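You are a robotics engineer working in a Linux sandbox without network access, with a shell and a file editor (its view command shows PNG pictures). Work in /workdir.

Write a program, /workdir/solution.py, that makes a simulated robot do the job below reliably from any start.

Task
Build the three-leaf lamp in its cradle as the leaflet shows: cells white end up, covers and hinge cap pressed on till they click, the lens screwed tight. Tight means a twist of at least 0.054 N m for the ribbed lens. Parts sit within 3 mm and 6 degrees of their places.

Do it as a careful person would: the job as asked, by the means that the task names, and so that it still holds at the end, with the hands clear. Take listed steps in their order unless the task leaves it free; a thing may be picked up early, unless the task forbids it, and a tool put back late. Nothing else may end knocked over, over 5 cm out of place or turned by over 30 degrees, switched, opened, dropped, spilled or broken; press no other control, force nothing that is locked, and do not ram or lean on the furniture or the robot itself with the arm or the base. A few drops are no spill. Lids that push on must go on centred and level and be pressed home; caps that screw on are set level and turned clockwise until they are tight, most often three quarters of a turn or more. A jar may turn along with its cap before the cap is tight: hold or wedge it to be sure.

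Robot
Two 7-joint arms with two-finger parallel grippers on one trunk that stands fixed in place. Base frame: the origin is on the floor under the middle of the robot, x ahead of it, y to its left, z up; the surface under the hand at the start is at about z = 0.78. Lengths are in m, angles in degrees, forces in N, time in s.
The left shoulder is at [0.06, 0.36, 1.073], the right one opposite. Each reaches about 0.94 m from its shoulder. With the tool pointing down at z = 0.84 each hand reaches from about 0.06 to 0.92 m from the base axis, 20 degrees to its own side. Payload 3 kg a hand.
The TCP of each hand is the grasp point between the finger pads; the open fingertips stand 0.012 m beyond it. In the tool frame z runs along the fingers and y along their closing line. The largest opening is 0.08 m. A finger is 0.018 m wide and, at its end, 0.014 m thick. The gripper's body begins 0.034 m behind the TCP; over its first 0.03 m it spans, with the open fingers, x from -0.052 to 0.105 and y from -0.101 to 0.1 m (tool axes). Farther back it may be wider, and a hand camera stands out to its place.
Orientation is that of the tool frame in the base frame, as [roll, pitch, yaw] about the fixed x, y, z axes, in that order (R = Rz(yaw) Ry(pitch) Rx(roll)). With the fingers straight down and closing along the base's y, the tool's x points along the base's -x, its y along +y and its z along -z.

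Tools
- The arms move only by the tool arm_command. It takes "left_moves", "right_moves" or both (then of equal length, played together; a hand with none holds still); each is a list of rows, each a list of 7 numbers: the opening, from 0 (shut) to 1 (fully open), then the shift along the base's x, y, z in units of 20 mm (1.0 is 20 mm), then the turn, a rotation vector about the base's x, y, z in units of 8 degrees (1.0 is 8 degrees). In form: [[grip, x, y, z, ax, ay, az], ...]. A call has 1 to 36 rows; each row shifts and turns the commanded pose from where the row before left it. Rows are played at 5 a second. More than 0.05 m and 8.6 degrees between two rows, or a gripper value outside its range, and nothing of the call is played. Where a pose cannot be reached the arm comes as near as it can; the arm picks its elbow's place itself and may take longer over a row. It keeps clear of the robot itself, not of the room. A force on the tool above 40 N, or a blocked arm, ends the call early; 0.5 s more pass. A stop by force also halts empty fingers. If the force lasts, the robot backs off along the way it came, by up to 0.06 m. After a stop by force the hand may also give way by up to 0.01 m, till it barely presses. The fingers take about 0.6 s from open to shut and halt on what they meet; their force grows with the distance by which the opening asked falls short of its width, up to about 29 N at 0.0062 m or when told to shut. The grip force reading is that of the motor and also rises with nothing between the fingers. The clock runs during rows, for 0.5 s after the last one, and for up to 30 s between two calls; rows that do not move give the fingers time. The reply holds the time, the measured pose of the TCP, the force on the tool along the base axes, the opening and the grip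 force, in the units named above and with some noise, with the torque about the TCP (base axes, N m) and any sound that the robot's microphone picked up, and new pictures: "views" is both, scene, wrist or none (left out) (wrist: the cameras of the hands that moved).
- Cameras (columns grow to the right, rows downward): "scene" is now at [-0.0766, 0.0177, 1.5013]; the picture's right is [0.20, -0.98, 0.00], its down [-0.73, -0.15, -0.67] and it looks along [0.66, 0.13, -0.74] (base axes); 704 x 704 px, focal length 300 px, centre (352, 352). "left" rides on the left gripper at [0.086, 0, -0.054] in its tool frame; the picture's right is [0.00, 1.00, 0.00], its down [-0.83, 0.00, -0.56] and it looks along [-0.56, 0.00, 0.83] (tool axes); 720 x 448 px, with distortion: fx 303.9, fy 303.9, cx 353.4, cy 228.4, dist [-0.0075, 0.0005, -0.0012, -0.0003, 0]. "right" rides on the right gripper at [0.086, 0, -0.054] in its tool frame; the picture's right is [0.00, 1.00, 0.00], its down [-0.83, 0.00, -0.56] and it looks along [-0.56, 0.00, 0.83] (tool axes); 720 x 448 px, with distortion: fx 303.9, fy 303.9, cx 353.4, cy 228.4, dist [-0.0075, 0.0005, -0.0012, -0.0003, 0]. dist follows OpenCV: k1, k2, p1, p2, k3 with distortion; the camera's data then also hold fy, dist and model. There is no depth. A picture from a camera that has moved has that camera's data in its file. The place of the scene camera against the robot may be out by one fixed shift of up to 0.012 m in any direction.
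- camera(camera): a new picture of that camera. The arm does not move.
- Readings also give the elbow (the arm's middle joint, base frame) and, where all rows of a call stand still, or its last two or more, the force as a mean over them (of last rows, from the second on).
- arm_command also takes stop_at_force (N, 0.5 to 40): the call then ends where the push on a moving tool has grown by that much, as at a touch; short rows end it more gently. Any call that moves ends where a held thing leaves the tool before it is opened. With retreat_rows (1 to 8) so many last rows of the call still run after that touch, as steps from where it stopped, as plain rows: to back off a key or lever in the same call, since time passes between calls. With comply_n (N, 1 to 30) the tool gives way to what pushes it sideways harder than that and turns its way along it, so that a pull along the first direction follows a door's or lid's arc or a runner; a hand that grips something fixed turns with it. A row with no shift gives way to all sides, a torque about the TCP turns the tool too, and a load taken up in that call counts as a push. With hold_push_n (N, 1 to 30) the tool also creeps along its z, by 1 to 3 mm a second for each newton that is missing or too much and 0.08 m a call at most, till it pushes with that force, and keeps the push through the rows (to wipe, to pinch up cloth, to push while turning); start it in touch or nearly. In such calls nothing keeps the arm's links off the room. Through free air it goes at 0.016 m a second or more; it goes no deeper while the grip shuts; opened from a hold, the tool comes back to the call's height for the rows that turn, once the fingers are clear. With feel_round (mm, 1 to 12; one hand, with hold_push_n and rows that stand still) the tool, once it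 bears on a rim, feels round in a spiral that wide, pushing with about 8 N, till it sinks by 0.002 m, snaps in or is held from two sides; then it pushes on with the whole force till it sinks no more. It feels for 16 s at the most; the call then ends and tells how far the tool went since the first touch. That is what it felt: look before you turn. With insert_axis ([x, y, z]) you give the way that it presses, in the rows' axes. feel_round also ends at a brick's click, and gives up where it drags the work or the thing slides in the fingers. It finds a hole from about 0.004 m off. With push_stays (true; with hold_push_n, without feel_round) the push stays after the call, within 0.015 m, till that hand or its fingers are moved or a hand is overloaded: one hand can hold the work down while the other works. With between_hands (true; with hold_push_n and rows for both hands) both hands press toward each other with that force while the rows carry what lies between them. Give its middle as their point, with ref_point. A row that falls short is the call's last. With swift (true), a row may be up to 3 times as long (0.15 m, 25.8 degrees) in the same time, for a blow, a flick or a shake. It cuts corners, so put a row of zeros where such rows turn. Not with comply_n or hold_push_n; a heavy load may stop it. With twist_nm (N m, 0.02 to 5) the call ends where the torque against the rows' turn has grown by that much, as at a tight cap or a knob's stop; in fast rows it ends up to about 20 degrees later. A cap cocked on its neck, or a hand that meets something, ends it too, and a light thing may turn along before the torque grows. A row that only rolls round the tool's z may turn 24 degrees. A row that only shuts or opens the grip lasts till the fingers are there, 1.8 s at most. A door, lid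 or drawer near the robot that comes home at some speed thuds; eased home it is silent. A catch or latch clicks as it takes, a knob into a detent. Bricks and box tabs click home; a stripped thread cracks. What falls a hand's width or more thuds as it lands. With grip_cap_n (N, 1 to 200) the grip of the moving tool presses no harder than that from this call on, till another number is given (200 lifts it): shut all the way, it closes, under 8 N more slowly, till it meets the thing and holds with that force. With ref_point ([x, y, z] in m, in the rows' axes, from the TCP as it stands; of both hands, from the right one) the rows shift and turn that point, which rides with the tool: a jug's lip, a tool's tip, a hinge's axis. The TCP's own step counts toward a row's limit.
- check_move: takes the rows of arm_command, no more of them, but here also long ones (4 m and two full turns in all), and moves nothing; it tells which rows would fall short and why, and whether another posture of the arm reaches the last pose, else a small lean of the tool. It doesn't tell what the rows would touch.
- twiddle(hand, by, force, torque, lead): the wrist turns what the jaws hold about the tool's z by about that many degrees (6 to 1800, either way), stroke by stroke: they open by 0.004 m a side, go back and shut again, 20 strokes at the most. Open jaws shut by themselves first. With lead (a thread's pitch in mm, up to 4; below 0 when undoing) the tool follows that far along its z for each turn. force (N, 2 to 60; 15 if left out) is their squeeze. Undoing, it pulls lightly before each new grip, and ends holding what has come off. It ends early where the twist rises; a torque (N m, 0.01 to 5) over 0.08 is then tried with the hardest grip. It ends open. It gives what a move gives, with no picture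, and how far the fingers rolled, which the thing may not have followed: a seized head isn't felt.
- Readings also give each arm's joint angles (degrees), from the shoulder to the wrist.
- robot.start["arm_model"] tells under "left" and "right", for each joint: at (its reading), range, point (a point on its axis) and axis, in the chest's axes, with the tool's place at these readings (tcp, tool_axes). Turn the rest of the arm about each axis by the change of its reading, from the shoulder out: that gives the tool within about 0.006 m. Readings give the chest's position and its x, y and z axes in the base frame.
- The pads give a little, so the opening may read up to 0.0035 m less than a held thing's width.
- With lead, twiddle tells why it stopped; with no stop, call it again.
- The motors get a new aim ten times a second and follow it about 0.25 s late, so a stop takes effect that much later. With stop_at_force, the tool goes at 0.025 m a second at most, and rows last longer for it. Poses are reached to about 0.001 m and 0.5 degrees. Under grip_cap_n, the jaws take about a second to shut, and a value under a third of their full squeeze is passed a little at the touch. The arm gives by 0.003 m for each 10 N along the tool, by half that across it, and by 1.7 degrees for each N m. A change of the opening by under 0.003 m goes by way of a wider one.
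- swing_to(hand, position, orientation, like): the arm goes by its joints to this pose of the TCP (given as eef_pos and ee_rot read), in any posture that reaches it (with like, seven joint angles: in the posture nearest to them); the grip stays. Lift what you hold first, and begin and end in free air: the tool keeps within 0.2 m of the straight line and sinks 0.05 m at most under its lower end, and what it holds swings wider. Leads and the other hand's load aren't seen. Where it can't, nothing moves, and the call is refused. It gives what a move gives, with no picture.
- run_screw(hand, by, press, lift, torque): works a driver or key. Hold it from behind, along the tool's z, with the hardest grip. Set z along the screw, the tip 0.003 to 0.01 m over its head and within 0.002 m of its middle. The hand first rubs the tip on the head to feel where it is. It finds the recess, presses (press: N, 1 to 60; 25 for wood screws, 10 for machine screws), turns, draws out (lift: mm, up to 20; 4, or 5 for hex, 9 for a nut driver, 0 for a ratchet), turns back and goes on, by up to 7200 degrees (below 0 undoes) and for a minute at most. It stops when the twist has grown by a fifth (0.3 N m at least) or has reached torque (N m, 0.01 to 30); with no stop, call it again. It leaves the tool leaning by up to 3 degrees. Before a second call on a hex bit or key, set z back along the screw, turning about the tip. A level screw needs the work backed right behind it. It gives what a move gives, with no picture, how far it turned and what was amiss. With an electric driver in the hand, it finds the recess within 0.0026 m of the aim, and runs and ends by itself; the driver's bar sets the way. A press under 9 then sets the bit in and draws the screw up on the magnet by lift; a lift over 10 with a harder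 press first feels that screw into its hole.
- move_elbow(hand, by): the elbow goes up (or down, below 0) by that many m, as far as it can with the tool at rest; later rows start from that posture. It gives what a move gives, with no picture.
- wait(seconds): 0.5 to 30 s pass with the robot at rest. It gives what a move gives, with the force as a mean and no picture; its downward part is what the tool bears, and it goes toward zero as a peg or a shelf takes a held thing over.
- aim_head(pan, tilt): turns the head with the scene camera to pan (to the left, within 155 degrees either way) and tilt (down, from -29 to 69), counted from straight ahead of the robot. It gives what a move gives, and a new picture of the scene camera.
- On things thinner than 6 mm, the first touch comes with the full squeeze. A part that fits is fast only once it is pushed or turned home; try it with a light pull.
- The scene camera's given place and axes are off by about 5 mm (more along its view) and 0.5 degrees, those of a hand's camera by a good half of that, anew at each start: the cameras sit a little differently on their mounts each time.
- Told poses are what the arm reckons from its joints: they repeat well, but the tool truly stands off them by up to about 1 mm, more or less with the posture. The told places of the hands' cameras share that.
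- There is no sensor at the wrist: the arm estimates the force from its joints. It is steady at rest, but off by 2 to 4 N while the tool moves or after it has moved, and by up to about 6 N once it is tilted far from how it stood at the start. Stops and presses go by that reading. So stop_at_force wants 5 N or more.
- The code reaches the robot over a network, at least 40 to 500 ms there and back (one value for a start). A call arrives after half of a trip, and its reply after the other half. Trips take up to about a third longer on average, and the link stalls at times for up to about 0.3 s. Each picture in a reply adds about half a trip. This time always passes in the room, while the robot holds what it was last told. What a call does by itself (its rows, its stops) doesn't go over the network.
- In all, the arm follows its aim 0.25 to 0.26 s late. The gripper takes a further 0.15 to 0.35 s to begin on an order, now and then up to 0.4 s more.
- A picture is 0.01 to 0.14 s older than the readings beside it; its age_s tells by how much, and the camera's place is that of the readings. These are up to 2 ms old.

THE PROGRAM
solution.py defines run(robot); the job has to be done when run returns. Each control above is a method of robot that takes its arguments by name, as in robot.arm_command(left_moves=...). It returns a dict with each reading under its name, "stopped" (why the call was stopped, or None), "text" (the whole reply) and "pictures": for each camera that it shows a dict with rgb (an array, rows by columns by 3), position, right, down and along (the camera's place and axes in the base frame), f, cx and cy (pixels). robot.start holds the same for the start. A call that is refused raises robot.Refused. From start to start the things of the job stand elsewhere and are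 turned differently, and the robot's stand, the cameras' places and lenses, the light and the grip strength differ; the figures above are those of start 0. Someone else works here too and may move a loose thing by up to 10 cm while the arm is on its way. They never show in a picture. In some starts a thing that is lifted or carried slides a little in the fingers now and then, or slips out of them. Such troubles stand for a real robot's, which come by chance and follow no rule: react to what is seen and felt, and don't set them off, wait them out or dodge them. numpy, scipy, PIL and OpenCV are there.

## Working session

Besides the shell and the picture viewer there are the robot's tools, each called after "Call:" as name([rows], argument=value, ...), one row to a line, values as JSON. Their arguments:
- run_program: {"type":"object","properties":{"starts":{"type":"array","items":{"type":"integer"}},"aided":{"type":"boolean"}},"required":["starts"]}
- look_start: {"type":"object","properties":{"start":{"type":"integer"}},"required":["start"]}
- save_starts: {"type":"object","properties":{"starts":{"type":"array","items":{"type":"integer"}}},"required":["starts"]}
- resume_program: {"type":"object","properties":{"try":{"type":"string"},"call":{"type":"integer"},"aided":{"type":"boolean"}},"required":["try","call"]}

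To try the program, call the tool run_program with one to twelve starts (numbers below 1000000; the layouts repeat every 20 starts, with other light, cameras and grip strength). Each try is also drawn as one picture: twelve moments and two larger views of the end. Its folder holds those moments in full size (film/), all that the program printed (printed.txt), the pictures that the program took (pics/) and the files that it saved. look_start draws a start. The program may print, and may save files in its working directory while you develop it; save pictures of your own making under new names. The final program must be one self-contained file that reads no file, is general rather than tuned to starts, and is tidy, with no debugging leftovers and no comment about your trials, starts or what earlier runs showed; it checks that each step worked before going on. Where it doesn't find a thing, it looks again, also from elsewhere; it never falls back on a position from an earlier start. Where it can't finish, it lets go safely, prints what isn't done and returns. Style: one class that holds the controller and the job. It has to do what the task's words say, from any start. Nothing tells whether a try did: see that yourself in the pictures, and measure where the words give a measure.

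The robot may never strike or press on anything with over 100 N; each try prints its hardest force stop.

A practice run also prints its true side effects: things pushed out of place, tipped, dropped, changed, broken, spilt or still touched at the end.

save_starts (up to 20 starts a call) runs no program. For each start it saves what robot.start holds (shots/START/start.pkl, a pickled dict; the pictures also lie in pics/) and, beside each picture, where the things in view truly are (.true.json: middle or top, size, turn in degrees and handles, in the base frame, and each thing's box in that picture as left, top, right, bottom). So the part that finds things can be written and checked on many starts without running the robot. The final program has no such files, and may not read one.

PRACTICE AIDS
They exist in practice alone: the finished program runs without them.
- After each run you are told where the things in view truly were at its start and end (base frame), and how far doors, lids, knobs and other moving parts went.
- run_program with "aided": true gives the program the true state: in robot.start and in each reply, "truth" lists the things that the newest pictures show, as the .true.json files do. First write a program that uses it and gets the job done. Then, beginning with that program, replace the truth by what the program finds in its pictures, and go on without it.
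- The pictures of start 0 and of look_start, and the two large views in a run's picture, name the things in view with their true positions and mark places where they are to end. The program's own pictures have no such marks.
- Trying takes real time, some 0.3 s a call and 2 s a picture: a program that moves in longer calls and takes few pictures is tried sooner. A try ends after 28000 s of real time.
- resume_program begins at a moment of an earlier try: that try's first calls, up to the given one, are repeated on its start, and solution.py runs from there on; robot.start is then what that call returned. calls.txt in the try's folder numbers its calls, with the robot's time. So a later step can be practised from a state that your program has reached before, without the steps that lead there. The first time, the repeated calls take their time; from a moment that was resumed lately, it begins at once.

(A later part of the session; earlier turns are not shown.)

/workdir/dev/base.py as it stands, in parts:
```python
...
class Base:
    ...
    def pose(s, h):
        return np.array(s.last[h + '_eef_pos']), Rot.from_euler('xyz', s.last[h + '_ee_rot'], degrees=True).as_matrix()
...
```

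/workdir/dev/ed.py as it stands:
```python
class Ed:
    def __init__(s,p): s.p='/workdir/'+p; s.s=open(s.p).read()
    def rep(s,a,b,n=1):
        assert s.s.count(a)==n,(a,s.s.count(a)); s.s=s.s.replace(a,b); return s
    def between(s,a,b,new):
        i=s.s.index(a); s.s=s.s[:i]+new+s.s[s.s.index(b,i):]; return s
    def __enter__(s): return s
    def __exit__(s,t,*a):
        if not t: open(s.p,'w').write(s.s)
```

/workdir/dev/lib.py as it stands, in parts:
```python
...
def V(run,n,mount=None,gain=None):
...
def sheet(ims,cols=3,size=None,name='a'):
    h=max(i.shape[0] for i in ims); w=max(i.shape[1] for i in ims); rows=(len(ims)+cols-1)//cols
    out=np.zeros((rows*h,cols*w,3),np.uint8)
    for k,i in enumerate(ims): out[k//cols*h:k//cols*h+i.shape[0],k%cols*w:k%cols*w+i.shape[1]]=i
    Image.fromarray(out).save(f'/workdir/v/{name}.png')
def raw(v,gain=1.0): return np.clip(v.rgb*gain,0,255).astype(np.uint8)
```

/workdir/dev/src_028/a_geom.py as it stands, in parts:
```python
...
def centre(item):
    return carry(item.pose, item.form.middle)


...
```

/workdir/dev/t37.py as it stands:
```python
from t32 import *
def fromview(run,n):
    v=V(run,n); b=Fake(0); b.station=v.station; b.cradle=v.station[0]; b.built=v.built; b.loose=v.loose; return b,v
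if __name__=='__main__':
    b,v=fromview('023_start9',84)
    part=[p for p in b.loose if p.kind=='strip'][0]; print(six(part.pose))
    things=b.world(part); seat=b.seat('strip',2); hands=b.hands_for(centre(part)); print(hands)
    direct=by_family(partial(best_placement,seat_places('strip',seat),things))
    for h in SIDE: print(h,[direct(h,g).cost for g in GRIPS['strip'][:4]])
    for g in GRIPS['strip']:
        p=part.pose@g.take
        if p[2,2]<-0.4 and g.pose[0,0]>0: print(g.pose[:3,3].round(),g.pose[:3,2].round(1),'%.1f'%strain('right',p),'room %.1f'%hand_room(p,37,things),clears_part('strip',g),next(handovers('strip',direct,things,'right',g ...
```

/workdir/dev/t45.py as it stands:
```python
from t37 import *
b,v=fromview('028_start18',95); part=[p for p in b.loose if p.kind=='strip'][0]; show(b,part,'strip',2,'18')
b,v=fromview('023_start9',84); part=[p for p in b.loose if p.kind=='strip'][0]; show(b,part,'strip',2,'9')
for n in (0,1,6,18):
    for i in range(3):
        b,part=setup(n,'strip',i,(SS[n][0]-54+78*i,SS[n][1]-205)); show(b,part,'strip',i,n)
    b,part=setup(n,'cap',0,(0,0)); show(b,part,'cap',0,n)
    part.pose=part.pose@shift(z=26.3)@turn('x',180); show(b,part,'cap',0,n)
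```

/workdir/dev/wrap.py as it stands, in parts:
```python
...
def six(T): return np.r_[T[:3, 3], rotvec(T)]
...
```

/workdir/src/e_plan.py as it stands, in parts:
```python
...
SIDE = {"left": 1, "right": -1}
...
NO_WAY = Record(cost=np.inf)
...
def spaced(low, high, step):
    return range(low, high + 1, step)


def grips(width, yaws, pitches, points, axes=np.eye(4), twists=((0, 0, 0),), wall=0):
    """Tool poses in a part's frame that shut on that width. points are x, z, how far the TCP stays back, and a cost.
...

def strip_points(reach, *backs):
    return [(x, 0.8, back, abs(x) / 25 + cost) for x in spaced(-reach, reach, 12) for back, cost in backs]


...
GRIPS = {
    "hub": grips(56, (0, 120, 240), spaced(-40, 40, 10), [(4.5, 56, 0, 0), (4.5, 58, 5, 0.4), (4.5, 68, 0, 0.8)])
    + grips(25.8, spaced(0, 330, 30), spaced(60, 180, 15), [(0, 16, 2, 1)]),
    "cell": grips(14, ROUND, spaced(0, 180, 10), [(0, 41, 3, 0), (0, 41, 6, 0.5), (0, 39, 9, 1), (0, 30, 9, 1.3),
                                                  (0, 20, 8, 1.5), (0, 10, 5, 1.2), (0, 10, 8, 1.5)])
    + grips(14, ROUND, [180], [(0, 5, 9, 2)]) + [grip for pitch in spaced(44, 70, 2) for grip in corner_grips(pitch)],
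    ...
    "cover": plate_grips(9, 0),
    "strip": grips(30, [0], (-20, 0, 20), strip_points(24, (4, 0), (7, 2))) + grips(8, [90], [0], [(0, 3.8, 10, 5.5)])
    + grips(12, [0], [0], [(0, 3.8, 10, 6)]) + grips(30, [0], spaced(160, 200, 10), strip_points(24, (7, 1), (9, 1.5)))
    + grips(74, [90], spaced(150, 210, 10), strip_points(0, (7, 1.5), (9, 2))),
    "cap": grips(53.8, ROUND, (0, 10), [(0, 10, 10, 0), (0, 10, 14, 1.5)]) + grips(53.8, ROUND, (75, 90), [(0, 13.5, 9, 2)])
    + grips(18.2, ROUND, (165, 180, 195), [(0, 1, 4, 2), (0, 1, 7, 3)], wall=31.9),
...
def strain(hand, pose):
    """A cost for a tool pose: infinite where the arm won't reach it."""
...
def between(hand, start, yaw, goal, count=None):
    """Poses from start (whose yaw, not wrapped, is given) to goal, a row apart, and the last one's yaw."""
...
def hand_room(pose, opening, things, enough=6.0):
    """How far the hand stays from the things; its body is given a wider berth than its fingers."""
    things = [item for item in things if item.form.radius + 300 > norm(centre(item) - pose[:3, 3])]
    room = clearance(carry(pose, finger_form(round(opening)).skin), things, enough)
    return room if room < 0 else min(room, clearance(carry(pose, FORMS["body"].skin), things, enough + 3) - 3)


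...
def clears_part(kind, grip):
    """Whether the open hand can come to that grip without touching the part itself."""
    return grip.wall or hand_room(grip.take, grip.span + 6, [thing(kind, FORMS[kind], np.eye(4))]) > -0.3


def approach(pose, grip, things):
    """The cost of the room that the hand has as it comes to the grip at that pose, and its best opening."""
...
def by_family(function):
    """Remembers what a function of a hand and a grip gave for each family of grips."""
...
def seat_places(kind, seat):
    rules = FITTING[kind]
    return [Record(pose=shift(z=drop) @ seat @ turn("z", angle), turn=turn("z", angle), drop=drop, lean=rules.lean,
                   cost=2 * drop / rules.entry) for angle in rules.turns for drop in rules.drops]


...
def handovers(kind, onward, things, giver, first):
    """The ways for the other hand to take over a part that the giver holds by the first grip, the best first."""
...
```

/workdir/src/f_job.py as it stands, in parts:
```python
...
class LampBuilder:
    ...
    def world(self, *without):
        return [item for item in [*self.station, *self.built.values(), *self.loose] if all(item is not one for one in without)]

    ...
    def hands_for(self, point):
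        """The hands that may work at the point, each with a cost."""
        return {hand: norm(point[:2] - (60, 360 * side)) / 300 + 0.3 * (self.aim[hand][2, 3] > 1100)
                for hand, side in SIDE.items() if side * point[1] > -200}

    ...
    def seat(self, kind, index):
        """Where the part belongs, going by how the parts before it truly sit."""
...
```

```bash
cd /workdir; cat src/c_vision.py src/d_detect.py; cat dev/lib.py dev/t21.py
```

```text
# ---------------------------------------------------------------- pictures

BOARD_RGB = np.array([165.0, 150.0, 120.0])


def ramp(value, low, high):
    return np.clip((value - low) / (high - low), 0, 1)


def make_view(picture, eye, gain):
    """An undistorted, white-balanced picture with its gradients and a map for each colour."""
    lens = np.array([[picture["f"], 0, picture["cx"]], [0, picture.get("fy", picture["f"]), picture["cy"]], [0, 0, 1]])
    size = picture["rgb"].shape[1::-1]
    maps = cv2.initUndistortRectifyMap(lens, np.array(picture.get("dist", np.zeros(5)), float), None, lens, size, cv2.CV_32FC1)
    rgb = cv2.remap(picture["rgb"].astype(np.float32), *maps, cv2.INTER_CUBIC, borderMode=cv2.BORDER_REPLICATE)
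    rgb = np.maximum(rgb, 0) * np.float32(gain)
    smooth = cv2.GaussianBlur(rgb, (0, 0), 0.7)
    level = cv2.GaussianBlur(rgb.mean(2), (0, 0), 4)[..., None] + 25
    slopes = [cv2.Scharr(smooth, cv2.CV_32F, dx, 1 - dx) / 32 / level for dx in (1, 0)]
    return Record(rgb=rgb, lens=lens, size=size, eye=eye, slopes=slopes, colours=colour_maps(rgb), fingers=[])


def colour_maps(rgb):
    def tints(blur):
        image = cv2.GaussianBlur(rgb, (0, 0), blur)
        red, green, blue = np.log(image + 6).transpose(2, 0, 1)
        return image.mean(2), red - green, blue - green

    light, red, blue = tints(0.8)
    orange = ramp(red, 0.4, 0.6) * ramp(blue, 0.0, -0.15)
    purple = ramp(blue, 0.18, 0.33) * ramp(red, 0.03, 0.13)
    white = ramp(light, 70, 110) * ramp(blue - red, -0.21, -0.13) * ramp(red, -0.2, -0.12) * ramp(blue, 0.25, 0.15)
    tan = ramp(light, 50, 80) * ramp(blue - red, -0.15, -0.22) * ramp(red, 0.3, 0.2) * ramp(red, -0.05, 0.02)
    light, red, blue = tints(1.5)
    dark = ramp(light, 150, 115) * ramp(blue - red, -0.13, -0.03) * ramp(red, -0.2, -0.1) * ramp(blue, 0.25, 0.15)
    return np.stack([np.ones_like(light), orange, purple, white, dark, tan, ramp(light, 65, 95)]).astype(np.float32)


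def project(view, points):
    local = carry(inv(view.eye), points)
    return local[..., :2] / np.maximum(local[..., 2:], 1) * np.diag(view.lens)[:2] + view.lens[:2, 2]


def at_height(view, pixels, z):
    """Where the rays through pixels meet the level z."""
    pixels = np.asarray(pixels, float)
    flat = (pixels - view.lens[:2, 2]) / np.diag(view.lens)[:2]
    rays = np.concatenate([flat, np.ones_like(flat[..., :1])], -1) @ view.eye[:3, :3].T
    return view.eye[:3, 3] + rays * (z - view.eye[2, 3]) / np.minimum(rays[..., 2:], -1e-3)


def sample(image, pixels):
    return cv2.remap(image, pixels.astype(np.float32), None, cv2.INTER_LINEAR)


def in_frame(view, pixels, border=3):
    return ((pixels > border) & (pixels < np.array(view.size) - 1 - border)).all(-1)


def standing(things):
    """Those things that can hide others."""
    return [item for item in things if item.kind not in ("bench", "board")]


def visible_edges(items, view, others, limit):
    """Points on those edges of the items that should show in the view, with their normals in the picture."""
    eye, rows = view.eye[:3, 3], []
    for item in items:
        form = item.form
        rays = carry(inv(item.pose), eye) - form.points
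        first, second = (rays * form.first).sum(1) > 0, (rays * form.second).sum(1) > 0
        keep = (first != second) | (first & form.sharp)
        rim = (first != second) & (form.colours == form.main)
        steps, outward = (v[keep] @ item.pose[:3, :3].T for v in (form.steps, form.first + form.second))
        rows.append(np.c_[carry(item.pose, form.points[keep]), steps, outward, rim[keep], form.colours[keep]])
    rows = np.vstack(rows)
    pixels = project(view, rows[:, :3])
    steps = project(view, rows[:, :3] + rows[:, 3:6]) - pixels
    normals = unit(steps[:, ::-1] * (1, -1))
    normals[((project(view, rows[:, :3] + 0.1 * rows[:, 6:9]) - pixels) * normals).sum(1) < 0] *= -1
    lengths = norm(steps, axis=1) * in_frame(view, pixels) * (carry(inv(view.eye), rows[:, :3])[:, 2] > 15)
    spacing = max(1.5, lengths.sum() / limit)
    counts = np.diff(np.floor(np.cumsum(lengths) / spacing), prepend=0)
    index = np.flatnonzero(counts)
    for item in items:
        index = index[~hidden(rows[index, :3], eye, item, -0.15)]
    unhindered = len(index)
    for item in standing(others) + view.fingers:
        index = index[~hidden(rows[index, :3], eye, item, 0.6)]
    return Record(points=rows[index, :3], pixels=pixels[index], normals=normals[index], rim=rows[index, 9] > 0,
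                  colours=rows[index, 10].astype(int), lengths=counts[index] * spacing, shown=len(index) / max(unhindered, 1))


def edge_profiles(view, edges, reach):
    """How much each pixel across an edge point looks like that edge, from 0 to 1, and the raw slopes."""
    offsets = np.arange(-reach, reach + 1)
    normals = edges.normals[:, None]
    pixels = edges.pixels[:, None] + offsets[:, None] * normals
    dx, dy = (sample(slope, pixels) for slope in view.slopes)
    across = norm(dx * normals[..., :1] + dy * normals[..., 1:], axis=2)
    along = norm(dx * normals[..., 1:] - dy * normals[..., :1], axis=2)
    slope = np.maximum(across - along, 0).astype(np.float32)
    peak = slope / (cv2.dilate(slope, np.ones((1, 5))) + 1e-6)
    strength = slope ** 2 / (slope ** 2 + 0.035 ** 2) * peak ** 3
    x, y = np.clip((pixels - 2.5 * normals).round().astype(int), 0, np.array(view.size) - 1).transpose(2, 0, 1)
    inside = view.colours[edges.colours[:, None], y, x]
    return (strength * (0.4 + 0.6 * inside)).astype(np.float32), across


def edge_motion(view, edges, frame):
    """How many pixels each edge point moves across its edge per mm and degree of motion in frame."""
    local = carry(inv(view.eye), edges.points)
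    scaled = edges.normals * np.diag(view.lens)[:2] / local[:, 2:]
    pull = np.c_[scaled, -(scaled * local[:, :2]).sum(1) / local[:, 2]] @ view.eye[:3, :3].T @ frame[:3, :3]
    return np.c_[pull, np.radians(np.cross(carry(inv(frame), edges.points), pull))]


def search_step(profiles, motion, weights, guess, spread, share):
    """The motion that puts most edge points on edges: a random search that narrows down."""
    rng = np.random.default_rng(0)
    reach = profiles.shape[1] // 2
    rows = np.arange(len(motion)) * profiles.shape[1] + reach
    mean, root, best = np.zeros(6), np.diag(spread * share), np.zeros((1, 6))
    for blur in np.geomspace(max(reach / 9, 1), 0.8, 6):
        soft = cv2.dilate(profiles, np.ones((1, 2 * int(blur) + 1)))
        soft = cv2.GaussianBlur(soft, (2 * int(2 * blur) + 1, 1), blur)
        soft[:, [0, -1]] = 0
        steps = np.vstack([best, mean + rng.standard_normal((500, 6)) @ root.T])
        moves = np.clip(np.rint(steps @ motion.T), -reach, reach).astype(int)
        scores = soft.ravel()[rows + moves] @ weights - 0.006 * (((steps + guess) / spread) ** 2).sum(1)
        best = steps[np.argsort(-scores)[:30]]
        mean = best[:10].mean(0)
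        root = 1.2 * np.linalg.cholesky(np.cov(best.T) + np.diag((0.01 * spread) ** 2))
    return best[0]


def polish_step(profiles, slopes, motion, lengths, guess, spread):
    """The robust least-squares motion that takes each edge point to the nearest edge."""
    reach = profiles.shape[1] // 2
    offsets, rows = np.arange(-reach, reach + 1), np.arange(len(motion))
    found = np.argmax((profiles * np.exp(-offsets ** 2 / 12))[:, 1:-1], axis=1) + 1
    before, at, after = (slopes[rows, found + k] for k in (-1, 0, 1))
    misses = offsets[found] + np.clip(0.5 * (after - before) / np.maximum(2 * at - before - after, 1e-6), -0.7, 0.7)
    noise = np.hypot(0.35, 0.12 * norm(motion[:, :3], axis=1))
    step = np.zeros(6)
    for width in (3, 2, 1.5, 1.5):
        weights = profiles[rows, found] * lengths / 15 / noise ** 2 / (1 + ((misses - motion @ step) / noise / width) ** 2) ** 2
        information = motion.T @ (weights[:, None] * motion) + np.diag(spread ** -2.0)
        step = np.linalg.solve(information, motion.T @ (weights * misses) - guess / spread ** 2)
    return step


def fit(items, views, others, spread, axes=np.eye(4), pivot=None):
    """Moves the items as one till their edges lie on those of the views.

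    spread is how far they may be off: 3 x mm along the axes, 3 x degrees about the pivot (else their middle).
    The result holds the motion, the moved items and how well the pictures bear them out.
    """
    spread = np.array(spread, float)
    frame = placed(axes, np.mean([centre(item) for item in items], axis=0) if pivot is None else pivot)
    guess = np.zeros(6)
    for share in (1.0, 0.35, 0, 0, None):
        motion = frame @ shift(*guess[:3]) @ spin(guess[3:]) @ inv(frame)
        trial = [thing(item.kind, item.form, motion @ item.pose) for item in items]
        seen = [(view, visible_edges(trial, view, others, 400)) for view in views]
        seen = [(view, edges) for view, edges in seen if len(edges.points) > 5]
        if not seen:
            return Record(motion=np.eye(4), items=items, support=0.0, detail=0.0, length=0.0, shown=0.0)
        moves = np.vstack([edge_motion(view, edges, frame @ shift(*guess[:3])) for view, edges in seen])
        lengths = np.concatenate([edges.lengths for _, edges in seen])
        rims = np.concatenate([edges.rim for _, edges in seen])
        reach = int(np.clip(2.5 * (share or 0) * np.percentile(norm(moves * spread, axis=1), 90), 5, 70))
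        profiles, slopes = (np.vstack(part) for part in zip(*(edge_profiles(*pair, reach) for pair in seen)))
        weights = lengths * np.where(rims, 1, 0.6)
        if share:
            guess += search_step(profiles, moves, weights / weights.sum(), guess, spread, share)
        elif share == 0:
            guess += polish_step(profiles, slopes, moves, weights, guess, spread)
    hits = profiles[:, reach - 1:reach + 2].max(1) * lengths
    return Record(motion=motion, items=trial, support=hits[rims].sum() / (lengths[rims].sum() + 10),
                  detail=(hits - 0.2 * lengths)[~rims].sum() / lengths.sum(), length=weights.sum(),
                  shown=max(edges.shown for _, edges in seen))


def best_fit(rivals):
    """The fit that the pictures bear out best. The likeliest comes first: each later one must be clearly better."""
    longest = max(rival.length for rival in rivals) + 1
    return rivals[np.argmax([(rival.support + 0.5 * rival.detail) * rival.length / longest - 0.07 * index
                             for index, rival in enumerate(rivals)])]


# ---------------------------------------------------------------- finding parts

def lying(tilts, step, period=360, rolls=(0,)):
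    return [turn("z", yaw) @ turn("y", tilt) @ turn("z", roll)
            for tilt in tilts for roll in rolls for yaw in range(0, period, step)]


NESTS_IN = {"hub": ("holders", "cradle"), "cell": ("holders", "hub"), "cap": ("hub", "cell"), "lens": ("cap",)}
BOARD_Z = 788.0
COUNT = {"hub": 1, "cell": 3, "leaf": 3, "strip": 3, "cover": 3, "cap": 1, "lens": 1}
PARTS = [(kind, index) for kind, count in COUNT.items() for index in range(count)]
RESTS = {
    "hub": lying((0, 180), 15, 120) + lying((62, 90), 20, rolls=(60,)),
    "cell": lying((0, 180), 360) + lying((50, 90), 15),
    "leaf": lying((0, 180), 12) + [pose @ turn("x", 90 * side) for pose in lying((0,), 15) for side in (-1, 1)],
    "strip": lying((0, 180), 12, 180),
    "cover": lying((0, 180), 12, 180) + [pose @ turn("x", 90) for pose in lying((0,), 15)],
    "cap": lying((0, 180), 360) + lying((129,), 30),
    "lens": lying((0, 180), 360) + lying((90,), 30)}


def outlines(item, view):
    """Each solid of the item as its colour and its outline in the picture, the farthest first."""
    to_eye, found = inv(view.eye) @ item.pose, []
    for s in item.form.solids:
        local = carry(to_eye, s.points)
        front, back = local[local[:, 2] > 10][:, None], local[local[:, 2] <= 10]
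        if len(front):
            cuts = front + (back - front) * (front[..., 2:] - 10) / (front[..., 2:] - back[:, 2:])
            local = np.vstack([front[:, 0], cuts.reshape(-1, 3)])
            pixels = local[:, :2] / local[:, 2:] * np.diag(view.lens)[:2] + view.lens[:2, 2]
            found.append((norm(local.mean(0)), s.colour, cv2.convexHull(pixels.round().astype(np.int32))[:, 0]))
    return [(colour, polygon) for _, colour, polygon in sorted(found, key=lambda entry: -entry[0])]


def evidence(view, colour, known):
    """For each pixel, from -1 to 1, whether it shows something new of that colour; 0 where that can't be told."""
    covered = np.zeros((2, *view.size[::-1]), np.uint8)
    for item in standing(known) + view.fingers:
        for own, polygon in outlines(item, view):
            cv2.fillConvexPoly(covered[int(own == colour or item.kind in ("fingers", "body"))], polygon, 1)
    signs = 2 * view.colours[COLOURS.index(colour)] - 1
    signs[(covered[0] > 0) & (signs < 0)] = 0
    signs[cv2.dilate(covered[1], np.ones((3, 3))) > 0] = 0
    return signs


def template(item, view):
    """The item as it would show: its top left corner, a colour for each pixel, and weights for its key colour."""
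    polygons = [entry for entry in outlines(item, view) if entry[0]]
    corners = np.vstack([polygon for _, polygon in polygons] or [(0, 0)])
    low, size = corners.min(0) - 5, np.minimum(np.ptp(corners, axis=0) + 11, 700)
    colours = np.zeros(size[::-1], np.uint8)
    for colour, polygon in polygons:
        cv2.fillConvexPoly(colours, polygon - low, COLOURS.index(colour))
    inside = np.uint8(colours == item.form.main)
    around = cv2.dilate(inside, np.ones((11, 11))) - inside
    return low, colours, np.float32(0.6 * inside / max(inside.sum(), 1) - 0.4 * around / max(around.sum(), 1))


def cut_out(image, low, shape):
    return cv2.warpAffine(image, np.float32(np.c_[np.eye(2), -low]), (int(shape[1]), int(shape[0])))


def guesses(kind, view, signs, seed, level):
    """The ways in which a part may lie on that level near the seed pixel, each with how well its outline matches."""
    form = FORMS[kind]
    for rest in RESTS[kind]:
        middle = carry(rest, form.middle)
        height = level + middle[2] - carry(rest, form.corners)[:, 2].min()
        point = at_height(view, seed, height)
        slack = int(0.7 * form.radius * view.lens[0, 0] / max(norm(point - view.eye[:3, 3]), 100))
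        low, _, weights = template(thing(kind, form, placed(rest, point - middle)), view)
        window = cut_out(signs, low - slack, np.add(weights.shape, 2 * slack))
        _, score, _, offset = cv2.minMaxLoc(cv2.matchTemplate(window, weights, cv2.TM_CCORR))
        yield score + 0.06 * rest[2, 2], thing(kind, form, placed(rest, at_height(view, np.add(seed, offset) - slack, height) - middle))


def unrest(item, known):
    """How far the item floats above the known things or sinks into them."""
    points = carry(item.pose, item.form.skin)
    sunk = -clearance(points, [other for other in known if other.kind not in NESTS_IN.get(item.kind, ())], 0)
    return max(sunk, clearance(points, known, 20))


def judged(item, views, signs, known, eye, flat=False):
    """The item fitted to the views, with a merit up to about 1 for how its edges and colours match and how it rests."""
    freedom = [(3, 3, 0.2, 0.15, 0.15, 5)] if flat else [(3, 3, 9, 7, 7, 7), facing(centre(item) - eye)]
    result = fit([item], views, known, *freedom)
    item, match, told, spots = result.items[0], 0.0, 0.15, []
    for view, own in zip(views, signs):
        low, colours, weights = template(item, view)
        window = cut_out(own, low, weights.shape)
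        match, told = match + (weights * window).sum(), told + abs(weights[window != 0]).sum()
        for colour in set(np.unique(colours)) - {0, item.form.main}:
            spots += list(cut_out(view.colours[colour], low, weights.shape)[(colours == colour) & (window != 0)] - 0.3)
    item.shown, item.flat = result.shown, flat
    item.merit = (np.sqrt(result.support * max(match / told, 0)) + 0.4 * result.detail + 0.25 * sum(spots) / (len(spots) + 15)
                  + 0.03 * item.pose[2, 2] + 0.07 * flat - 0.025 * max(unrest(item, known) - 2, 0))
    return item


def turned_over(item):
    about = item.pose @ shift(*item.form.middle)
    return [about @ turn(axis, 180) @ inv(about) @ item.pose for axis in ("x" if item.kind != "leaf" else "xyz")]


def laid_flat(item, poses, eye, known):
    """Those poses, made level and moved along the line of sight till the part rests on something known."""
    top = known[0].pose[2, 3]
    for pose in poses:
        rest = inv(facing(pose[:3, 2] * np.sign(pose[2, 2]))) @ placed(pose, (0, 0, 0))
        middle, ray = carry(rest, item.form.middle), carry(pose, item.form.middle) - eye
        for level in top + np.array([-8, 0, 9.5][:2 + (item.kind == "strip")]):
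            height = level + middle[2] - carry(rest, item.form.corners)[:, 2].min()
            flat = placed(rest, eye + ray * (height - eye[2]) / ray[2] - middle)
            if abs(pose[2, 2]) > 0.9 and abs(height - eye[2] - ray[2]) < 16 and unrest(thing(item.kind, item.form, flat), known) < 3:
                yield flat


def best_variant(item, views, signs, known, eye):
    """The item, or the same turned over, end for end, nearer, farther or lying flat, whichever suits the views best."""
    def best(poses, flat):
        return max([item] + [judged(thing(item.kind, item.form, pose), views, signs, known, eye, flat) for pose in poses],
                   key=lambda other: other.merit)

    item = best(turned_over(item) + [shift(*(step * unit(centre(item) - eye))) @ item.pose for step in (0, -12, 12)], False)
    return best(laid_flat(item, [item.pose] + turned_over(item), eye, known), True)


def find_parts(views, colour, kinds, known, levels):
    """The parts of these kinds, all of one colour, that the views show beside the known things.

    levels(view, pixel) gives the heights on which a part may lie there.
    """
    found, signs = [], [evidence(view, colour, known) for view in views]
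    for index, view in enumerate(views):
        open_area = cv2.GaussianBlur(signs[index], (0, 0), 2) > 0.3
        seeds = cv2.distanceTransform(np.uint8(open_area), cv2.DIST_L2, 3)
        while seeds.max() > (2 if colour == "purple" else 5):
            _, width, _, seed = cv2.minMaxLoc(seeds)
            cv2.circle(seeds, seed, int(10 + 1.5 * width), 0, -1)
            options = sorted((option for level in levels(view, seed) for kind in kinds
                              for option in guesses(kind, view, signs[index], seed, level)), key=lambda option: -option[0])
            rivals = []
            for score, item in options:
                tried = [norm(rotvec(inv(rival.pose) @ item.pose)) for rival in rivals if rival.kind == item.kind]
                if score < max(0.25, options[0][0] - 0.25):
                    break
                if len(tried) < 7 and min(tried, default=180) > 25:
                    rivals.append(judged(item, views, signs, known + found, view.eye[:3, 3]))
            best = max(rivals, key=lambda item: item.merit, default=None)
            if best and best.merit > 0.3:
                best = best_variant(best, views, signs, known + found, view.eye[:3, 3])
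            if best and best.merit > 0.5:
                found.append(best)
                signs = [evidence(other, colour, known + found) for other in views]
                seeds[signs[index] == 0] = 0
    return found


def band_shows(cell, views):
    """Whether a band breaks the cell's purple just below its upper end."""
    shares = []
    for view, z in product(views, np.arange(42.0, 47.5, 0.5)):
        points = carry(cell.pose, ring(7, z))
        front = (unit(view.eye[:3, 3] - points) * unit(points - points.mean(0))).sum(1)
        shares.append(sample(view.colours[cell.form.main], project(view, points[np.argsort(-front)[:7]])[None]).mean())
    return min(shares) < 0.35


def find_board(views):
    """The rough pose of the bright board on the dark bench, but for a half turn."""
    xs, ys, size = np.arange(100.0, 1100, 5), np.arange(-900.0, 900, 5), np.ptp(FORMS["board"].corners, axis=0)[:2]
    grid = np.stack(np.meshgrid(xs, ys, BOARD_Z), -1)[:, :, 0]
    signs = np.zeros(grid.shape[:2], np.float32)
    for view in views:
        signs += sample(evidence(view, "bright", []), project(view, grid))
    options = []
    for yaw in range(-90, 90, 2):
        inner, outer = (cv2.fillConvexPoly(np.zeros((181, 181), np.float32),
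                                           np.int32(cv2.boxPoints(((90, 90), tuple((size + margin) / 5), yaw)).round()), 1)
                        for margin in (0, 50))
        weights = inner / inner.sum() - (outer - inner) / (outer - inner).sum()
        _, score, _, (column, row) = cv2.minMaxLoc(cv2.filter2D(np.clip(signs, -1, 1), -1, weights, borderType=cv2.BORDER_CONSTANT))
        options.append((score, shift(*grid[row, column]) @ turn("z", yaw)))
    return max(options, key=lambda option: option[0])[1]


def board_gain(views, board):
    """The factors for red, green and blue that give the board its usual colour."""
    points = carry(board, [(x, y, 0) for x in range(-80, 130, 15) for y in range(-360, 361, 15)])[None]
    colours = []
    for view in views:
        pixels = project(view, points)
        colours.append(sample(view.rgb, pixels)[sample(evidence(view, "bright", []), pixels) > 0.5])
    return BOARD_RGB / np.median(np.vstack(colours), axis=0)
import glob,sys
import warnings; warnings.simplefilter('ignore')
exec(''.join(open(f).read() for f in sorted(glob.glob('/workdir/src/[a-f]_*.py'))))
from data import load
from meas import tile
from PIL import Image
NOMINAL=shift(86,0,-54)@np.block([[Rotation.from_euler('xyz',[-34.23,0,90],degrees=True).as_matrix(),np.zeros((3,1))],[np.zeros((1,3)),np.ones((1,1))]])
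def toolpose(st,h):
    T=shift(*np.array(st[h+'_eef_pos'])*1000); T[:3,:3]=Rotation.from_euler('xyz',st[h+'_ee_rot'],degrees=True).as_matrix(); return T
def toldeye(p):
    T=shift(*np.array(p['position'])*1000); T[:3,:3]=Rotation.from_matrix(np.array([p['right'],p['down'],p['along']]).T).as_matrix(); return T
def draw(view,items,others=[],k=4,box=None,gain=1.0,pad=25):
    e=visible_edges(items,view,others,1500)
    if box is None:
        lo=np.maximum(e.pixels.min(0)-pad,0).astype(int); hi=np.minimum(e.pixels.max(0)+pad,view.size).astype(int); box=(*lo,*hi)
    x0,y0,x1,y1=box
    if k>20: k=k/max(x1-x0,y1-y0)
    im=cv2.resize(np.clip(view.rgb[y0:y1,x0:x1]*gain,0,255).astype(np.uint8),None,fx=k,fy=k,interpolation=cv2.INTER_CUBIC)
    for p,r in zip(e.pixels,e.rim):
        q=((p-(x0,y0)+0.5)*k-0.5)
        cv2.circle(im,tuple((q*16).round().astype(int).tolist()),12,(0,255,0) if r else (0,200,255),-1,cv2.LINE_AA,4)
    return im
def six(T): return np.r_[T[:3,3],rotvec(T)]
np.set_printoptions(precision=2,suppress=True,linewidth=200)
import pickle
def calT(c): return shift(*c[:3]*1000)@spin(np.degrees(c[3:]))
def boardgain(s,S,eye):
    v=Record(eye=eye,lens=np.array([[s['pic']['f'],0,s['pic']['cx']],[0,s['pic']['f'],s['pic']['cy']],[0,0,1]]),size=(720,448))
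    P=np.array([[x,y,788] for x in np.linspace(-80,110,12) for y in np.linspace(-360,360,40)])+(S[0],S[1],0)
    uv=project(v,P).round().astype(int); ok=(uv[:,0]>0)&(uv[:,0]<719)&(uv[:,1]>0)&(uv[:,1]<300)
    return BOARD_RGB/np.median(s['pic']['rgb'][uv[ok,1],uv[ok,0]],0)
def views12(run,hand='left',names=None,S=(600,0),cal='cal12.pkl'):
    c=calT(pickle.load(open('/workdir/dev/'+cal,'rb'))[hand]); out=[]
    shots=load(run)
    g=np.nanmedian([boardgain(s,S,toldeye(s['pic'])) for s in shots if s['hand']==hand],0)
    for i,s in enumerate(shots):
        if s['hand']!=hand or (names and s['name'] not in names): continue
        v=make_view(s['pic'],toldeye(s['pic'])@c,g); v.shot=s; v.i=i; v.tool=toolpose(s['state'],hand)
        v.fingers=[thing('fingers',finger_form(round(s['state'][hand+'_width']*1000)),v.tool)]
        out.append(v)
    return out
import copy,os
def calib(shots,h,S0):
    sh=[s for s in shots if s['hand']==h and s['state'][h+'_width']>0.079 and s['name'] in('cradle','survey')]
    g=np.nanmedian([boardgain(s,S0,toldeye(s['pic'])) for s in sh],0)
    V=[make_view(s['pic'],NOMINAL,g) for s in sh[:7]]
    pads=[thing('f',pad_form(80),np.eye(4))]
    mount=inv(fit(pads,V,[],[3,3,4,.02,.02,.02]).motion)@NOMINAL; E=[]
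    for s,v in zip(sh,V):
        if s['name']!='cradle': continue
        T=toolpose(s['state'],h); v.eye=T@mount; v.fingers=[thing('fingers',finger_form(80),T)]
        ff=fit([thing('c',FORMS['cradle'],shift(S0[0]+1.2,S0[1],787.6))],[v],[],[2,2,2,.5,.5,.5]); E.append(rotvec(inv(T)@inv(ff.motion)@T))
    mount=spin(np.median(E,0)*(1,1,0))@mount
    for v in V: v.eye=mount; v.fingers=[]
    f=fit(pads,V,[],[.7,.7,.7,.01,.01,.5]); mount=inv(f.motion)@mount
    return mount,g
CALRUN={'start12':('004_start12',(600,0)),'start0':('003_start0',(500,150))}
def getviews(run,names=None,idx=None):
    shots=load(run); key=run.split('_')[1]
    cr,S0=CALRUN.get(key,(run,None))
    if S0 is None: S0=shots[0]['S']*1000
    fn=f'/workdir/dev/mount_{key}.pkl'
    if not os.path.exists(fn):
        cs=load(cr); pickle.dump({h:calib(cs,h,S0) for h in('left','right') if any(s['hand']==h and s['name']=='cradle' for s in cs)},open(fn,'wb'))
    M=pickle.load(open(fn,'rb')); out=[]
    for i,s in enumerate(shots):
        h=s['hand']
        if h not in M or (names and s['name'] not in names) or (idx is not None and i not in idx): continue
        T=toolpose(s['state'],h); v=make_view(s['pic'],T@M[h][0],M[h][1]); v.shot=s; v.i=i; v.tool=T; v.hand=h
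        v.fingers=[thing('fingers',finger_form(round(s['state'][h+'_width']*1000)),T)]
        v.cradle=thing('cradle',FORMS['cradle'],shift(S0[0]+1.2,S0[1],787.6)); out.append(v)
    return out
def truthpose(t):
    k=t['name'].split()[-1]; c=np.array(t['centre'])*1000; yaw=t.get('yaw',0)
    if k=='hub': return k,shift(*c)@turn('z',yaw+90)@shift(-6.5,0,-37.5)
    if k=='leaf': return k,shift(*c)@turn('z',yaw+180)@shift(-6.5,0,-6.5)
    if k in FORMS and k!='cradle': return k,shift(*c)@turn('z',yaw)@shift(0,0,-t['size'][2]*500)
    return None,None
def truththings(v):
    out=[]
    for t in v.shot['truth']:
        k,T=truthpose(t)
        if k: it=thing(k,FORMS[k],T); it.tilt=t['tilt']; out.append(it)
    return out
def rundir(run): return glob.glob(f'/workdir/runs/{int(run):03d}_*')[0] if str(run).isdigit() else glob.glob(f'/workdir/runs/{run}*')[0]
def V(run,n,mount=None,gain=None):
    d=pickle.load(open(f'{rundir(run)}/v{n:03d}.pkl','rb'))
    v=make_view(d['pic'],d['tool']@(d['mount'] if mount is None else mount),d['gain'] if gain is None else gain); v.tool=d['tool']; v.hand=d['hand']; v.d=d; v.picture=d['pic']
    v.fingers=hand_things(d['tool'],d['width'])[:1]+hand_things(*d['other'])
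    T=lambda e:thing(e[0],FORMS[e[0]],e[1])
    v.station=[T(e) for e in d['station']]; v.loose=[T(e) for e in d['loose']]; v.built={k:T(e) for k,e in d['built'].items()}
    v.held=[thing(e[0],FORMS[e[0]],d['tool']@e[1]) for k,e in d['held'].items() if k==d['hand']]
    v.world=v.station+list(v.built.values())+v.loose; v.truth=d['truth']; v.caller=d['caller']
    return v
def sheet(ims,cols=3,size=None,name='a'):
    h=max(i.shape[0] for i in ims); w=max(i.shape[1] for i in ims); rows=(len(ims)+cols-1)//cols
    out=np.zeros((rows*h,cols*w,3),np.uint8)
    for k,i in enumerate(ims): out[k//cols*h:k//cols*h+i.shape[0],k%cols*w:k%cols*w+i.shape[1]]=i
    Image.fromarray(out).save(f'/workdir/v/{name}.png')
def raw(v,gain=1.0): return np.clip(v.rgb*gain,0,255).astype(np.uint8)
import time, json
from lib import *
def layout(n):
    T=[]
    for cam in('scene','left','right'):
        for t in json.load(open(f'/workdir/shots/{n}/pics/000_{cam}.true.json'))['things']:
            if all(t['name']!=o['name'] or norm(np.subtract(t['centre'],o['centre']))>0.002 for o in T): T.append(t)
    return T
SS=[(500,150),(650,0),(550,-50),(550,50),(600,-50),(550,50),(450,150),(550,-50),(550,50),(650,0),(550,-50),(500,50),(600,0),(500,0),(600,50),(650,50),(500,0),(650,-50),(550,150),(600,-50)]
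class Fake(LampBuilder):
    def __init__(s,n):
        s.snaps=0; s.built={}; s.loose=[]; s.held={}; s.play={}; s.aim={h:shift(400,0,1000) for h in SIDE}
        s.set_station(shift(*SS[n],788))
        s.station.append(thing('leaflet',FORMS['leaflet'],shift(SS[n][0]+(180 if n==7 else 174),SS[n][1]+{7:73,11:12,19:-10}.get(n,20),780)))
        for t in layout(n):
            k,T=truthpose(t)
            if k in COUNT:
                it=thing(k,FORMS[k],T); it.tilt=t['tilt']; c=np.array(t['centre'])*1000
                if t['tilt']>1:
                    def tilted(a): return thing(k,FORMS[k],shift(*c)@turn('z',a)@turn('y',t['tilt'])@turn('z',-a)@shift(*-c)@T)
                    it.pose=min((tilted(a) for a in range(0,360,3)),key=lambda o:unrest(o,s.station)).pose
                    if k=='hub': it.pose=shift(*c)@turn('y',90)@turn('z',60)@shift(z=-37.5)
                    if k=='cell' and t['tilt']<80: it.pose=tilted(0).pose
                s.loose.append(it)
```

```bash
cd /workdir/dev; cat > t46.py <<'E'
from t37 import *
for run,n in (('028_start18',95),('023_start9',84)):
    b,v=fromview(run,n)
    part=[p for p in b.loose if p.kind=='strip'][0]; print(six(inv(b.cradle.pose)@part.pose),part.pose[2,:3])
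    things=b.world(part); seat=b.seat('strip',2); hands=b.hands_for(centre(part)); print(hands)
    direct=by_family(partial(best_placement,seat_places('strip',seat),things))
    for h in SIDE: print(h,[round(direct(h,g).cost,1) for g in GRIPS['strip'] if g.pose[2,2]<-0.6][:30])
    h=min(hands,key=hands.get)
    for g in GRIPS['strip']:
        p=part.pose@g.take
        if p[2,2]<-0.4 and g.pose[0,0]>0 and abs(g.pose[0,3])<15 and abs(g.pose[2,2])>0.97: print(g.width,g.pose[:3,3].round(),g.pose[:3,2].round(1),'%.1f'%strain(h,p),'room %.1f'%hand_room(p,g.width+7,things),'%.1f'%approach(p,g,things)[0],clears_part('strip',g),next(handovers('strip',direct,things,h,g),NO_WAY).cost)
E
python t46.py
```

```text
[-114.45   81.33   -0.39 -140.47  104.24  -13.97] [ 0.08 -0.16 -0.98]
{'left': np.float64(1.3267667935531715)}
left [inf, np.float64(4.7), inf, np.float64(4.7), inf, np.float64(4.7), inf, np.float64(4.7), inf, np.float64(4.7), inf, np.float64(4.7), inf, np.float64(4.7), inf, np.float64(4.7), inf, np.float64(4.7), inf, np.float64(4.7), np.float64(4.3), np.float64(3.7), np.float64(4.3), np.float64(3.7), np.float64(4.3), np.float64(3.7), np.float64(4.3), np.float64(3.7), np.float64(4.3), np.float64(3.7)]
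right [inf, np.float64(4.7), inf, np.float64(4.7), inf, np.float64(4.7), inf, np.float64(4.7), inf, np.float64(4.7), inf, np.float64(4.7), inf, np.float64(4.7), inf, np.float64(4.7), inf, np.float64(4.7), inf, np.float64(4.7), np.float64(4.2), np.float64(3.6), np.float64(4.2), np.float64(3.6), np.float64(4.2), np.float64(3.6), np.float64(4.2), np.float64(3.6), np.float64(4.2), np.float64(3.6)]
30 [-11.   0.  -6.] [-0.2  0.   1. ] inf room -4.1 inf True 7.538144113926829
30 [-10.   0.  -8.] [-0.2  0.   1. ] inf room -2.1 inf True 7.058364906730752
30 [ 1.  0. -6.] [-0.2  0.   1. ] inf room -3.5 inf True 7.541099777862718
30 [ 2.  0. -8.] [-0.2  0.   1. ] inf room -2.0 inf True 7.541402770383263
30 [13.  0. -6.] [-0.2  0.   1. ] inf room -3.0 inf True 7.064318656833009
30 [14.  0. -8.] [-0.2  0.   1. ] inf room -1.1 inf True 7.064634372230698
30 [-12.   0.  -6.] [-0.  0.  1.] inf room -3.1 inf True 6.963738812516478
30 [-12.   0.  -8.] [-0.  0.  1.] inf room -1.5 inf True 6.963734232216863
30 [ 0.  0. -6.] [-0.  0.  1.] inf room -2.9 inf True 7.443249182847866
30 [ 0.  0. -8.] [-0.  0.  1.] inf room -1.0 inf True 7.443244602548144
30 [12.  0. -6.] [-0.  0.  1.] inf room -2.5 inf True 6.964680229420269
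30 [12.  0. -8.] [-0.  0.  1.] inf room -0.7 inf True 6.964675649120439
30 [-13.   0.  -6.] [0.2 0.  1. ] inf room -4.4 inf True 6.838733709158989
30 [-14.   0.  -8.] [0.2 0.  1. ] inf room -2.5 inf True 6.838729490501288
30 [-1.  0. -6.] [0.2 0.  1. ] inf room -3.9 inf True 7.318244018268474
30 [-2.  0. -8.] [0.2 0.  1. ] inf room -2.5 inf True 7.318239446158922
30 [11.  0. -6.] [0.2 0.  1. ] inf room -3.9 inf True 7.320141545992464
30 [10.  0. -8.] [0.2 0.  1. ] inf room -2.0 inf True 6.839680989310583
74 [ 0.  1. -6.] [-0.  -0.2  1. ] 0.7 room -3.6 inf True 6.56424948996222
74 [ 0.  2. -8.] [-0.  -0.2  1. ] 0.7 room -2.2 inf True 6.564471497895574
74 [ 0.  1. -6.] [-0.  -0.2  1. ] 0.8 room -3.6 inf True 6.399369461053288
74 [ 0.  2. -8.] [-0.  -0.2  1. ] 0.7 room -2.2 inf True 6.399321395771341
74 [ 0.  0. -6.] [-0. -0.  1.] 0.4 room -3.0 inf True 6.505639742671012
74 [ 0.  0. -8.] [-0. -0.  1.] 0.4 room -1.0 inf True 6.505578908489152
74 [ 0. -0. -6.] [-0.  0.  1.] 0.5 room -3.0 inf True 6.505639744736276
74 [ 0. -0. -8.] [-0.  0.  1.] 0.5 room -1.0 inf True 6.505578910570098
74 [-0. -1. -6.] [0.  0.2 1. ] 0.3 room -2.7 inf True 6.399369461053288
74 [-0. -2. -8.] [0.  0.2 1. ] 0.3 room -1.1 inf True 6.399321395771341
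74 [-0. -1. -6.] [0.  0.2 1. ] 0.4 room -2.7 inf True 6.56424948996222
74 [-0. -2. -8.] [0.  0.2 1. ] 0.4 room -1.1 inf True 6.564471497895574
[ -18.51 -149.38    7.67   44.23 -166.54    3.27] [ 0.14 -0.   -0.99]
{'left': np.float64(2.551967120814492), 'right': np.float64(2.0299125321358944)}
left [inf, np.float64(4.7), inf, np.float64(4.7), inf, np.float64(4.7), inf, np.float64(4.7), inf, np.float64(4.7), inf, np.float64(4.7), inf, np.float64(4.7), inf, np.float64(4.7), inf, np.float64(4.7), inf, np.float64(4.7), np.float64(4.2), np.float64(3.6), np.float64(4.2), np.float64(3.6), np.float64(4.2), np.float64(3.6), np.float64(4.2), np.float64(3.6), np.float64(4.2), np.float64(3.6)]
right [inf, np.float64(4.7), inf, np.float64(4.7), inf, np.float64(4.7), inf, np.float64(4.7), inf, np.float64(4.7), inf, np.float64(4.7), inf, np.float64(4.7), inf, np.float64(4.7), inf, np.float64(4.7), inf, np.float64(4.7), np.float64(4.2), np.float64(3.6), np.float64(4.2), np.float64(3.6), np.float64(4.2), np.float64(3.6), np.float64(4.2), np.float64(3.6), np.float64(4.2), np.float64(3.6)]
30 [-11.   0.  -6.] [-0.2  0.   1. ] 0.1 room -0.2 inf True 7.54429763300062
30 [-10.   0.  -8.] [-0.2  0.   1. ] 0.1 room -14.3 inf True 7.066787742561454
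30 [ 1.  0. -6.] [-0.2  0.   1. ] 0.1 room -15.6 inf True 7.556764325029397
30 [ 2.  0. -8.] [-0.2  0.   1. ] 0.1 room -15.1 inf True 7.547782484865355
30 [13.  0. -6.] [-0.2  0.   1. ] 0.1 room -15.8 inf True 7.077496907991344
30 [14.  0. -8.] [-0.2  0.   1. ] 0.1 room -15.8 inf True 7.07781262337368
30 [-12.   0.  -6.] [-0.  0.  1.] 0.2 room -1.1 inf True 6.976917062092911
30 [-12.   0.  -8.] [-0.  0.  1.] 0.2 room -14.6 inf True 6.976912481799262
30 [ 0.  0. -6.] [-0.  0.  1.] 0.2 room -15.3 inf True 7.451286294730538
30 [ 0.  0. -8.] [-0.  0.  1.] 0.2 room -15.4 inf True 7.45128171443689
30 [12.  0. -6.] [-0.  0.  1.] 0.2 room -15.8 inf True 6.973103063910944
30 [12.  0. -8.] [-0.  0.  1.] 0.2 room -15.7 inf True 6.973098483617296
30 [-13.   0.  -6.] [0.2 0.  1. ] 0.5 room -2.4 inf True 6.851911958465985
30 [-14.   0.  -8.] [0.2 0.  1. ] 0.5 room -0.5 inf True 6.851907739833944
30 [-1.  0. -6.] [0.2 0.  1. ] 0.5 room -0.7 inf True 7.333908563470907
30 [-2.  0. -8.] [0.2 0.  1. ] 0.5 room -15.8 inf True 7.326287824783754
30 [11.  0. -6.] [0.2 0.  1. ] 0.5 room -15.8 inf True 7.326295063475066
30 [10.  0. -8.] [0.2 0.  1. ] 0.5 room -15.7 inf True 6.848103823504459
74 [ 0.  1. -6.] [-0.  -0.2  1. ] 0.7 room -7.2 inf True 6.575013846741991
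74 [ 0.  2. -8.] [-0.  -0.2  1. ] 0.7 room -5.2 inf True 6.575235854675345
74 [ 0.  1. -6.] [-0.  -0.2  1. ] 0.4 room -7.2 inf True 6.410133817833058
74 [ 0.  2. -8.] [-0.  -0.2  1. ] 0.4 room -5.2 inf True 6.410085752551112
74 [ 0.  0. -6.] [-0. -0.  1.] 0.6 room -5.7 inf True 6.516404100483415
74 [ 0.  0. -8.] [-0. -0.  1.] 0.6 room -3.7 inf True 6.516343266309397
74 [ 0. -0. -6.] [-0.  0.  1.] 0.3 room -5.7 inf True 6.516404100483415
74 [ 0. -0. -8.] [-0.  0.  1.] 0.3 room -3.7 inf True 6.516343266309397
74 [-0. -1. -6.] [0.  0.2 1. ] 0.7 room -7.1 inf True 6.410133817833058
74 [-0. -2. -8.] [0.  0.2 1. ] 0.7 room -5.2 inf True 6.410085752551112
74 [-0. -1. -6.] [0.  0.2 1. ] 0.4 room -7.1 inf True 6.575013846741991
74 [-0. -2. -8.] [0.  0.2 1. ] 0.4 room -5.2 inf True 6.575235854675345
```

```bash
cd /workdir/dev; python - <<'E'
from ed import Ed
with Ed('src/e_plan.py') as e:
    e.rep('''def strip_points(reach, *backs):
    return [(x, 0.8, back, abs(x) / 25 + cost) for x in spaced(-reach, reach, 12) for back, cost in backs]
''','''def strip_points(reach, step, *backs):
    return [(x, 0.8, back, abs(x) / 25 + cost) for x in spaced(-reach, reach, step) for back, cost in backs]
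''')
    e.between('    "strip": grips(30, [0], (-20','    "cap": grips(53.8','''    "strip": grips(30, [0], (-20, 0, 20), strip_points(24, 12, (4, 0), (7, 2)))
    + grips(8, [90], [0], [(0, 3.8, 10, 5.5)]) + grips(12, [0], [0], [(0, 3.8, 10, 6)])
    + grips(30, [0], spaced(160, 200, 10), strip_points(24, 12, (7, 1), (9, 1.5), (10.5, 3)))
    + grips(74, [90], spaced(150, 210, 10), strip_points(12, 6, (7, 1.5), (9, 2), (10.5, 3.5))),
''')
E
timeout 550 python t45.py 2>&1 | cut -c1-260 | head -12
python - <<'E'
from lib import *
sheet([raw(V('028_start18',95)),raw(V('023_start9',84))],2)
E
```

```text
18 strip NONE 1s drag ('left', 'lean [  0. -20.] yaw 180', array([ 0., 70.,  0.])) 1s
9 strip NONE 4s drag ('right', 'lean [20. -0.] yaw 90', array([70.,  0.,  0.])) 5s
0 strip direct 2s right cost 6.5 [ 0. -0.  5.] [-0.  0. -1.] twist [0. 0. 0.] [0. 0. 0.] open 44 room 2.3 lean [0. 0.] yaw 90 | then lean [0. 0.] yaw -0 20
0 strip direct 2s right cost 6.5 [ 0. -0.  5.] [-0.  0. -1.] twist [0. 0. 0.] [0. 0. 0.] open 44 room 2.3 lean [0. 0.] yaw 90 | then lean [0. 0.] yaw 120 20
0 strip direct 2s right cost 7.2 [12. -0.  5.] [-0.  0. -1.] twist [0. 0. 0.] [0. 0. 0.] open 44 room 2.3 lean [0. 0.] yaw 90 | then lean [0. 0.] yaw 60 20
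0 cap direct 2s left cost 2.7 [-0.  0. 20.] [ 0.  0. -1.] twist [0. 0. 0.] [0. 0. 0.] open 68 room 6.0 lean [0. 0.] yaw -90 | then lean [0. 0.] yaw -60 5
0 cap over 14s left cost 9.2 [-23.  23.  -3.] [-0. -0.  1.] twist [0. 0. 0.] [0. 0. 0.] open 32 room 6.0 lean [0. 0.] yaw -45 | then lean [-85. -31.] yaw -115 ('lean [85. 31.] yaw 95', array([407., -19., 970.]), [[-0.0, 0.0, -1.0], [0.0, -0.0, 20.0]])
1 strip direct 1s right cost 6.8 [ 0. -0.  5.] [-0.  0. -1.] twist [0. 0. 0.] [0. 0. 0.] open 44 room 2.3 lean [0. 0.] yaw 90 | then lean [0. 0.] yaw -0 20
1 strip direct 3s right cost 6.8 [ 0. -0.  5.] [-0.  0. -1.] twist [0. 0. 0.] [0. 0. 0.] open 44 room 2.3 lean [0. 0.] yaw 90 | then lean [0. 0.] yaw 120 20
1 strip direct 2s right cost 7.5 [12. -0.  5.] [-0.  0. -1.] twist [0. 0. 0.] [0. 0. 0.] open 44 room 2.3 lean [0. 0.] yaw 90 | then lean [0. 0.] yaw 60 20
1 cap direct 2s left cost 3.3 [-0.  0. 20.] [ 0.  0. -1.] twist [0. 0. 0.] [0. 0. 0.] open 68 room 6.0 lean [0. 0.] yaw -90 | then lean [0. 0.] yaw -60 5
1 cap over 14s left cost 9.8 [-23.  23.  -3.] [-0. -0.  1.] twist [0. 0. 0.] [0. 0. 0.] open 32 room 6.0 lean [0. 0.] yaw -45 | then lean [-85. -31.] yaw -85 ('lean [85. 31.] yaw 95', array([407., -19., 970.]), [[-0.0, -0.0, -1.0], [0.0, 0.0, 20.0]])
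```

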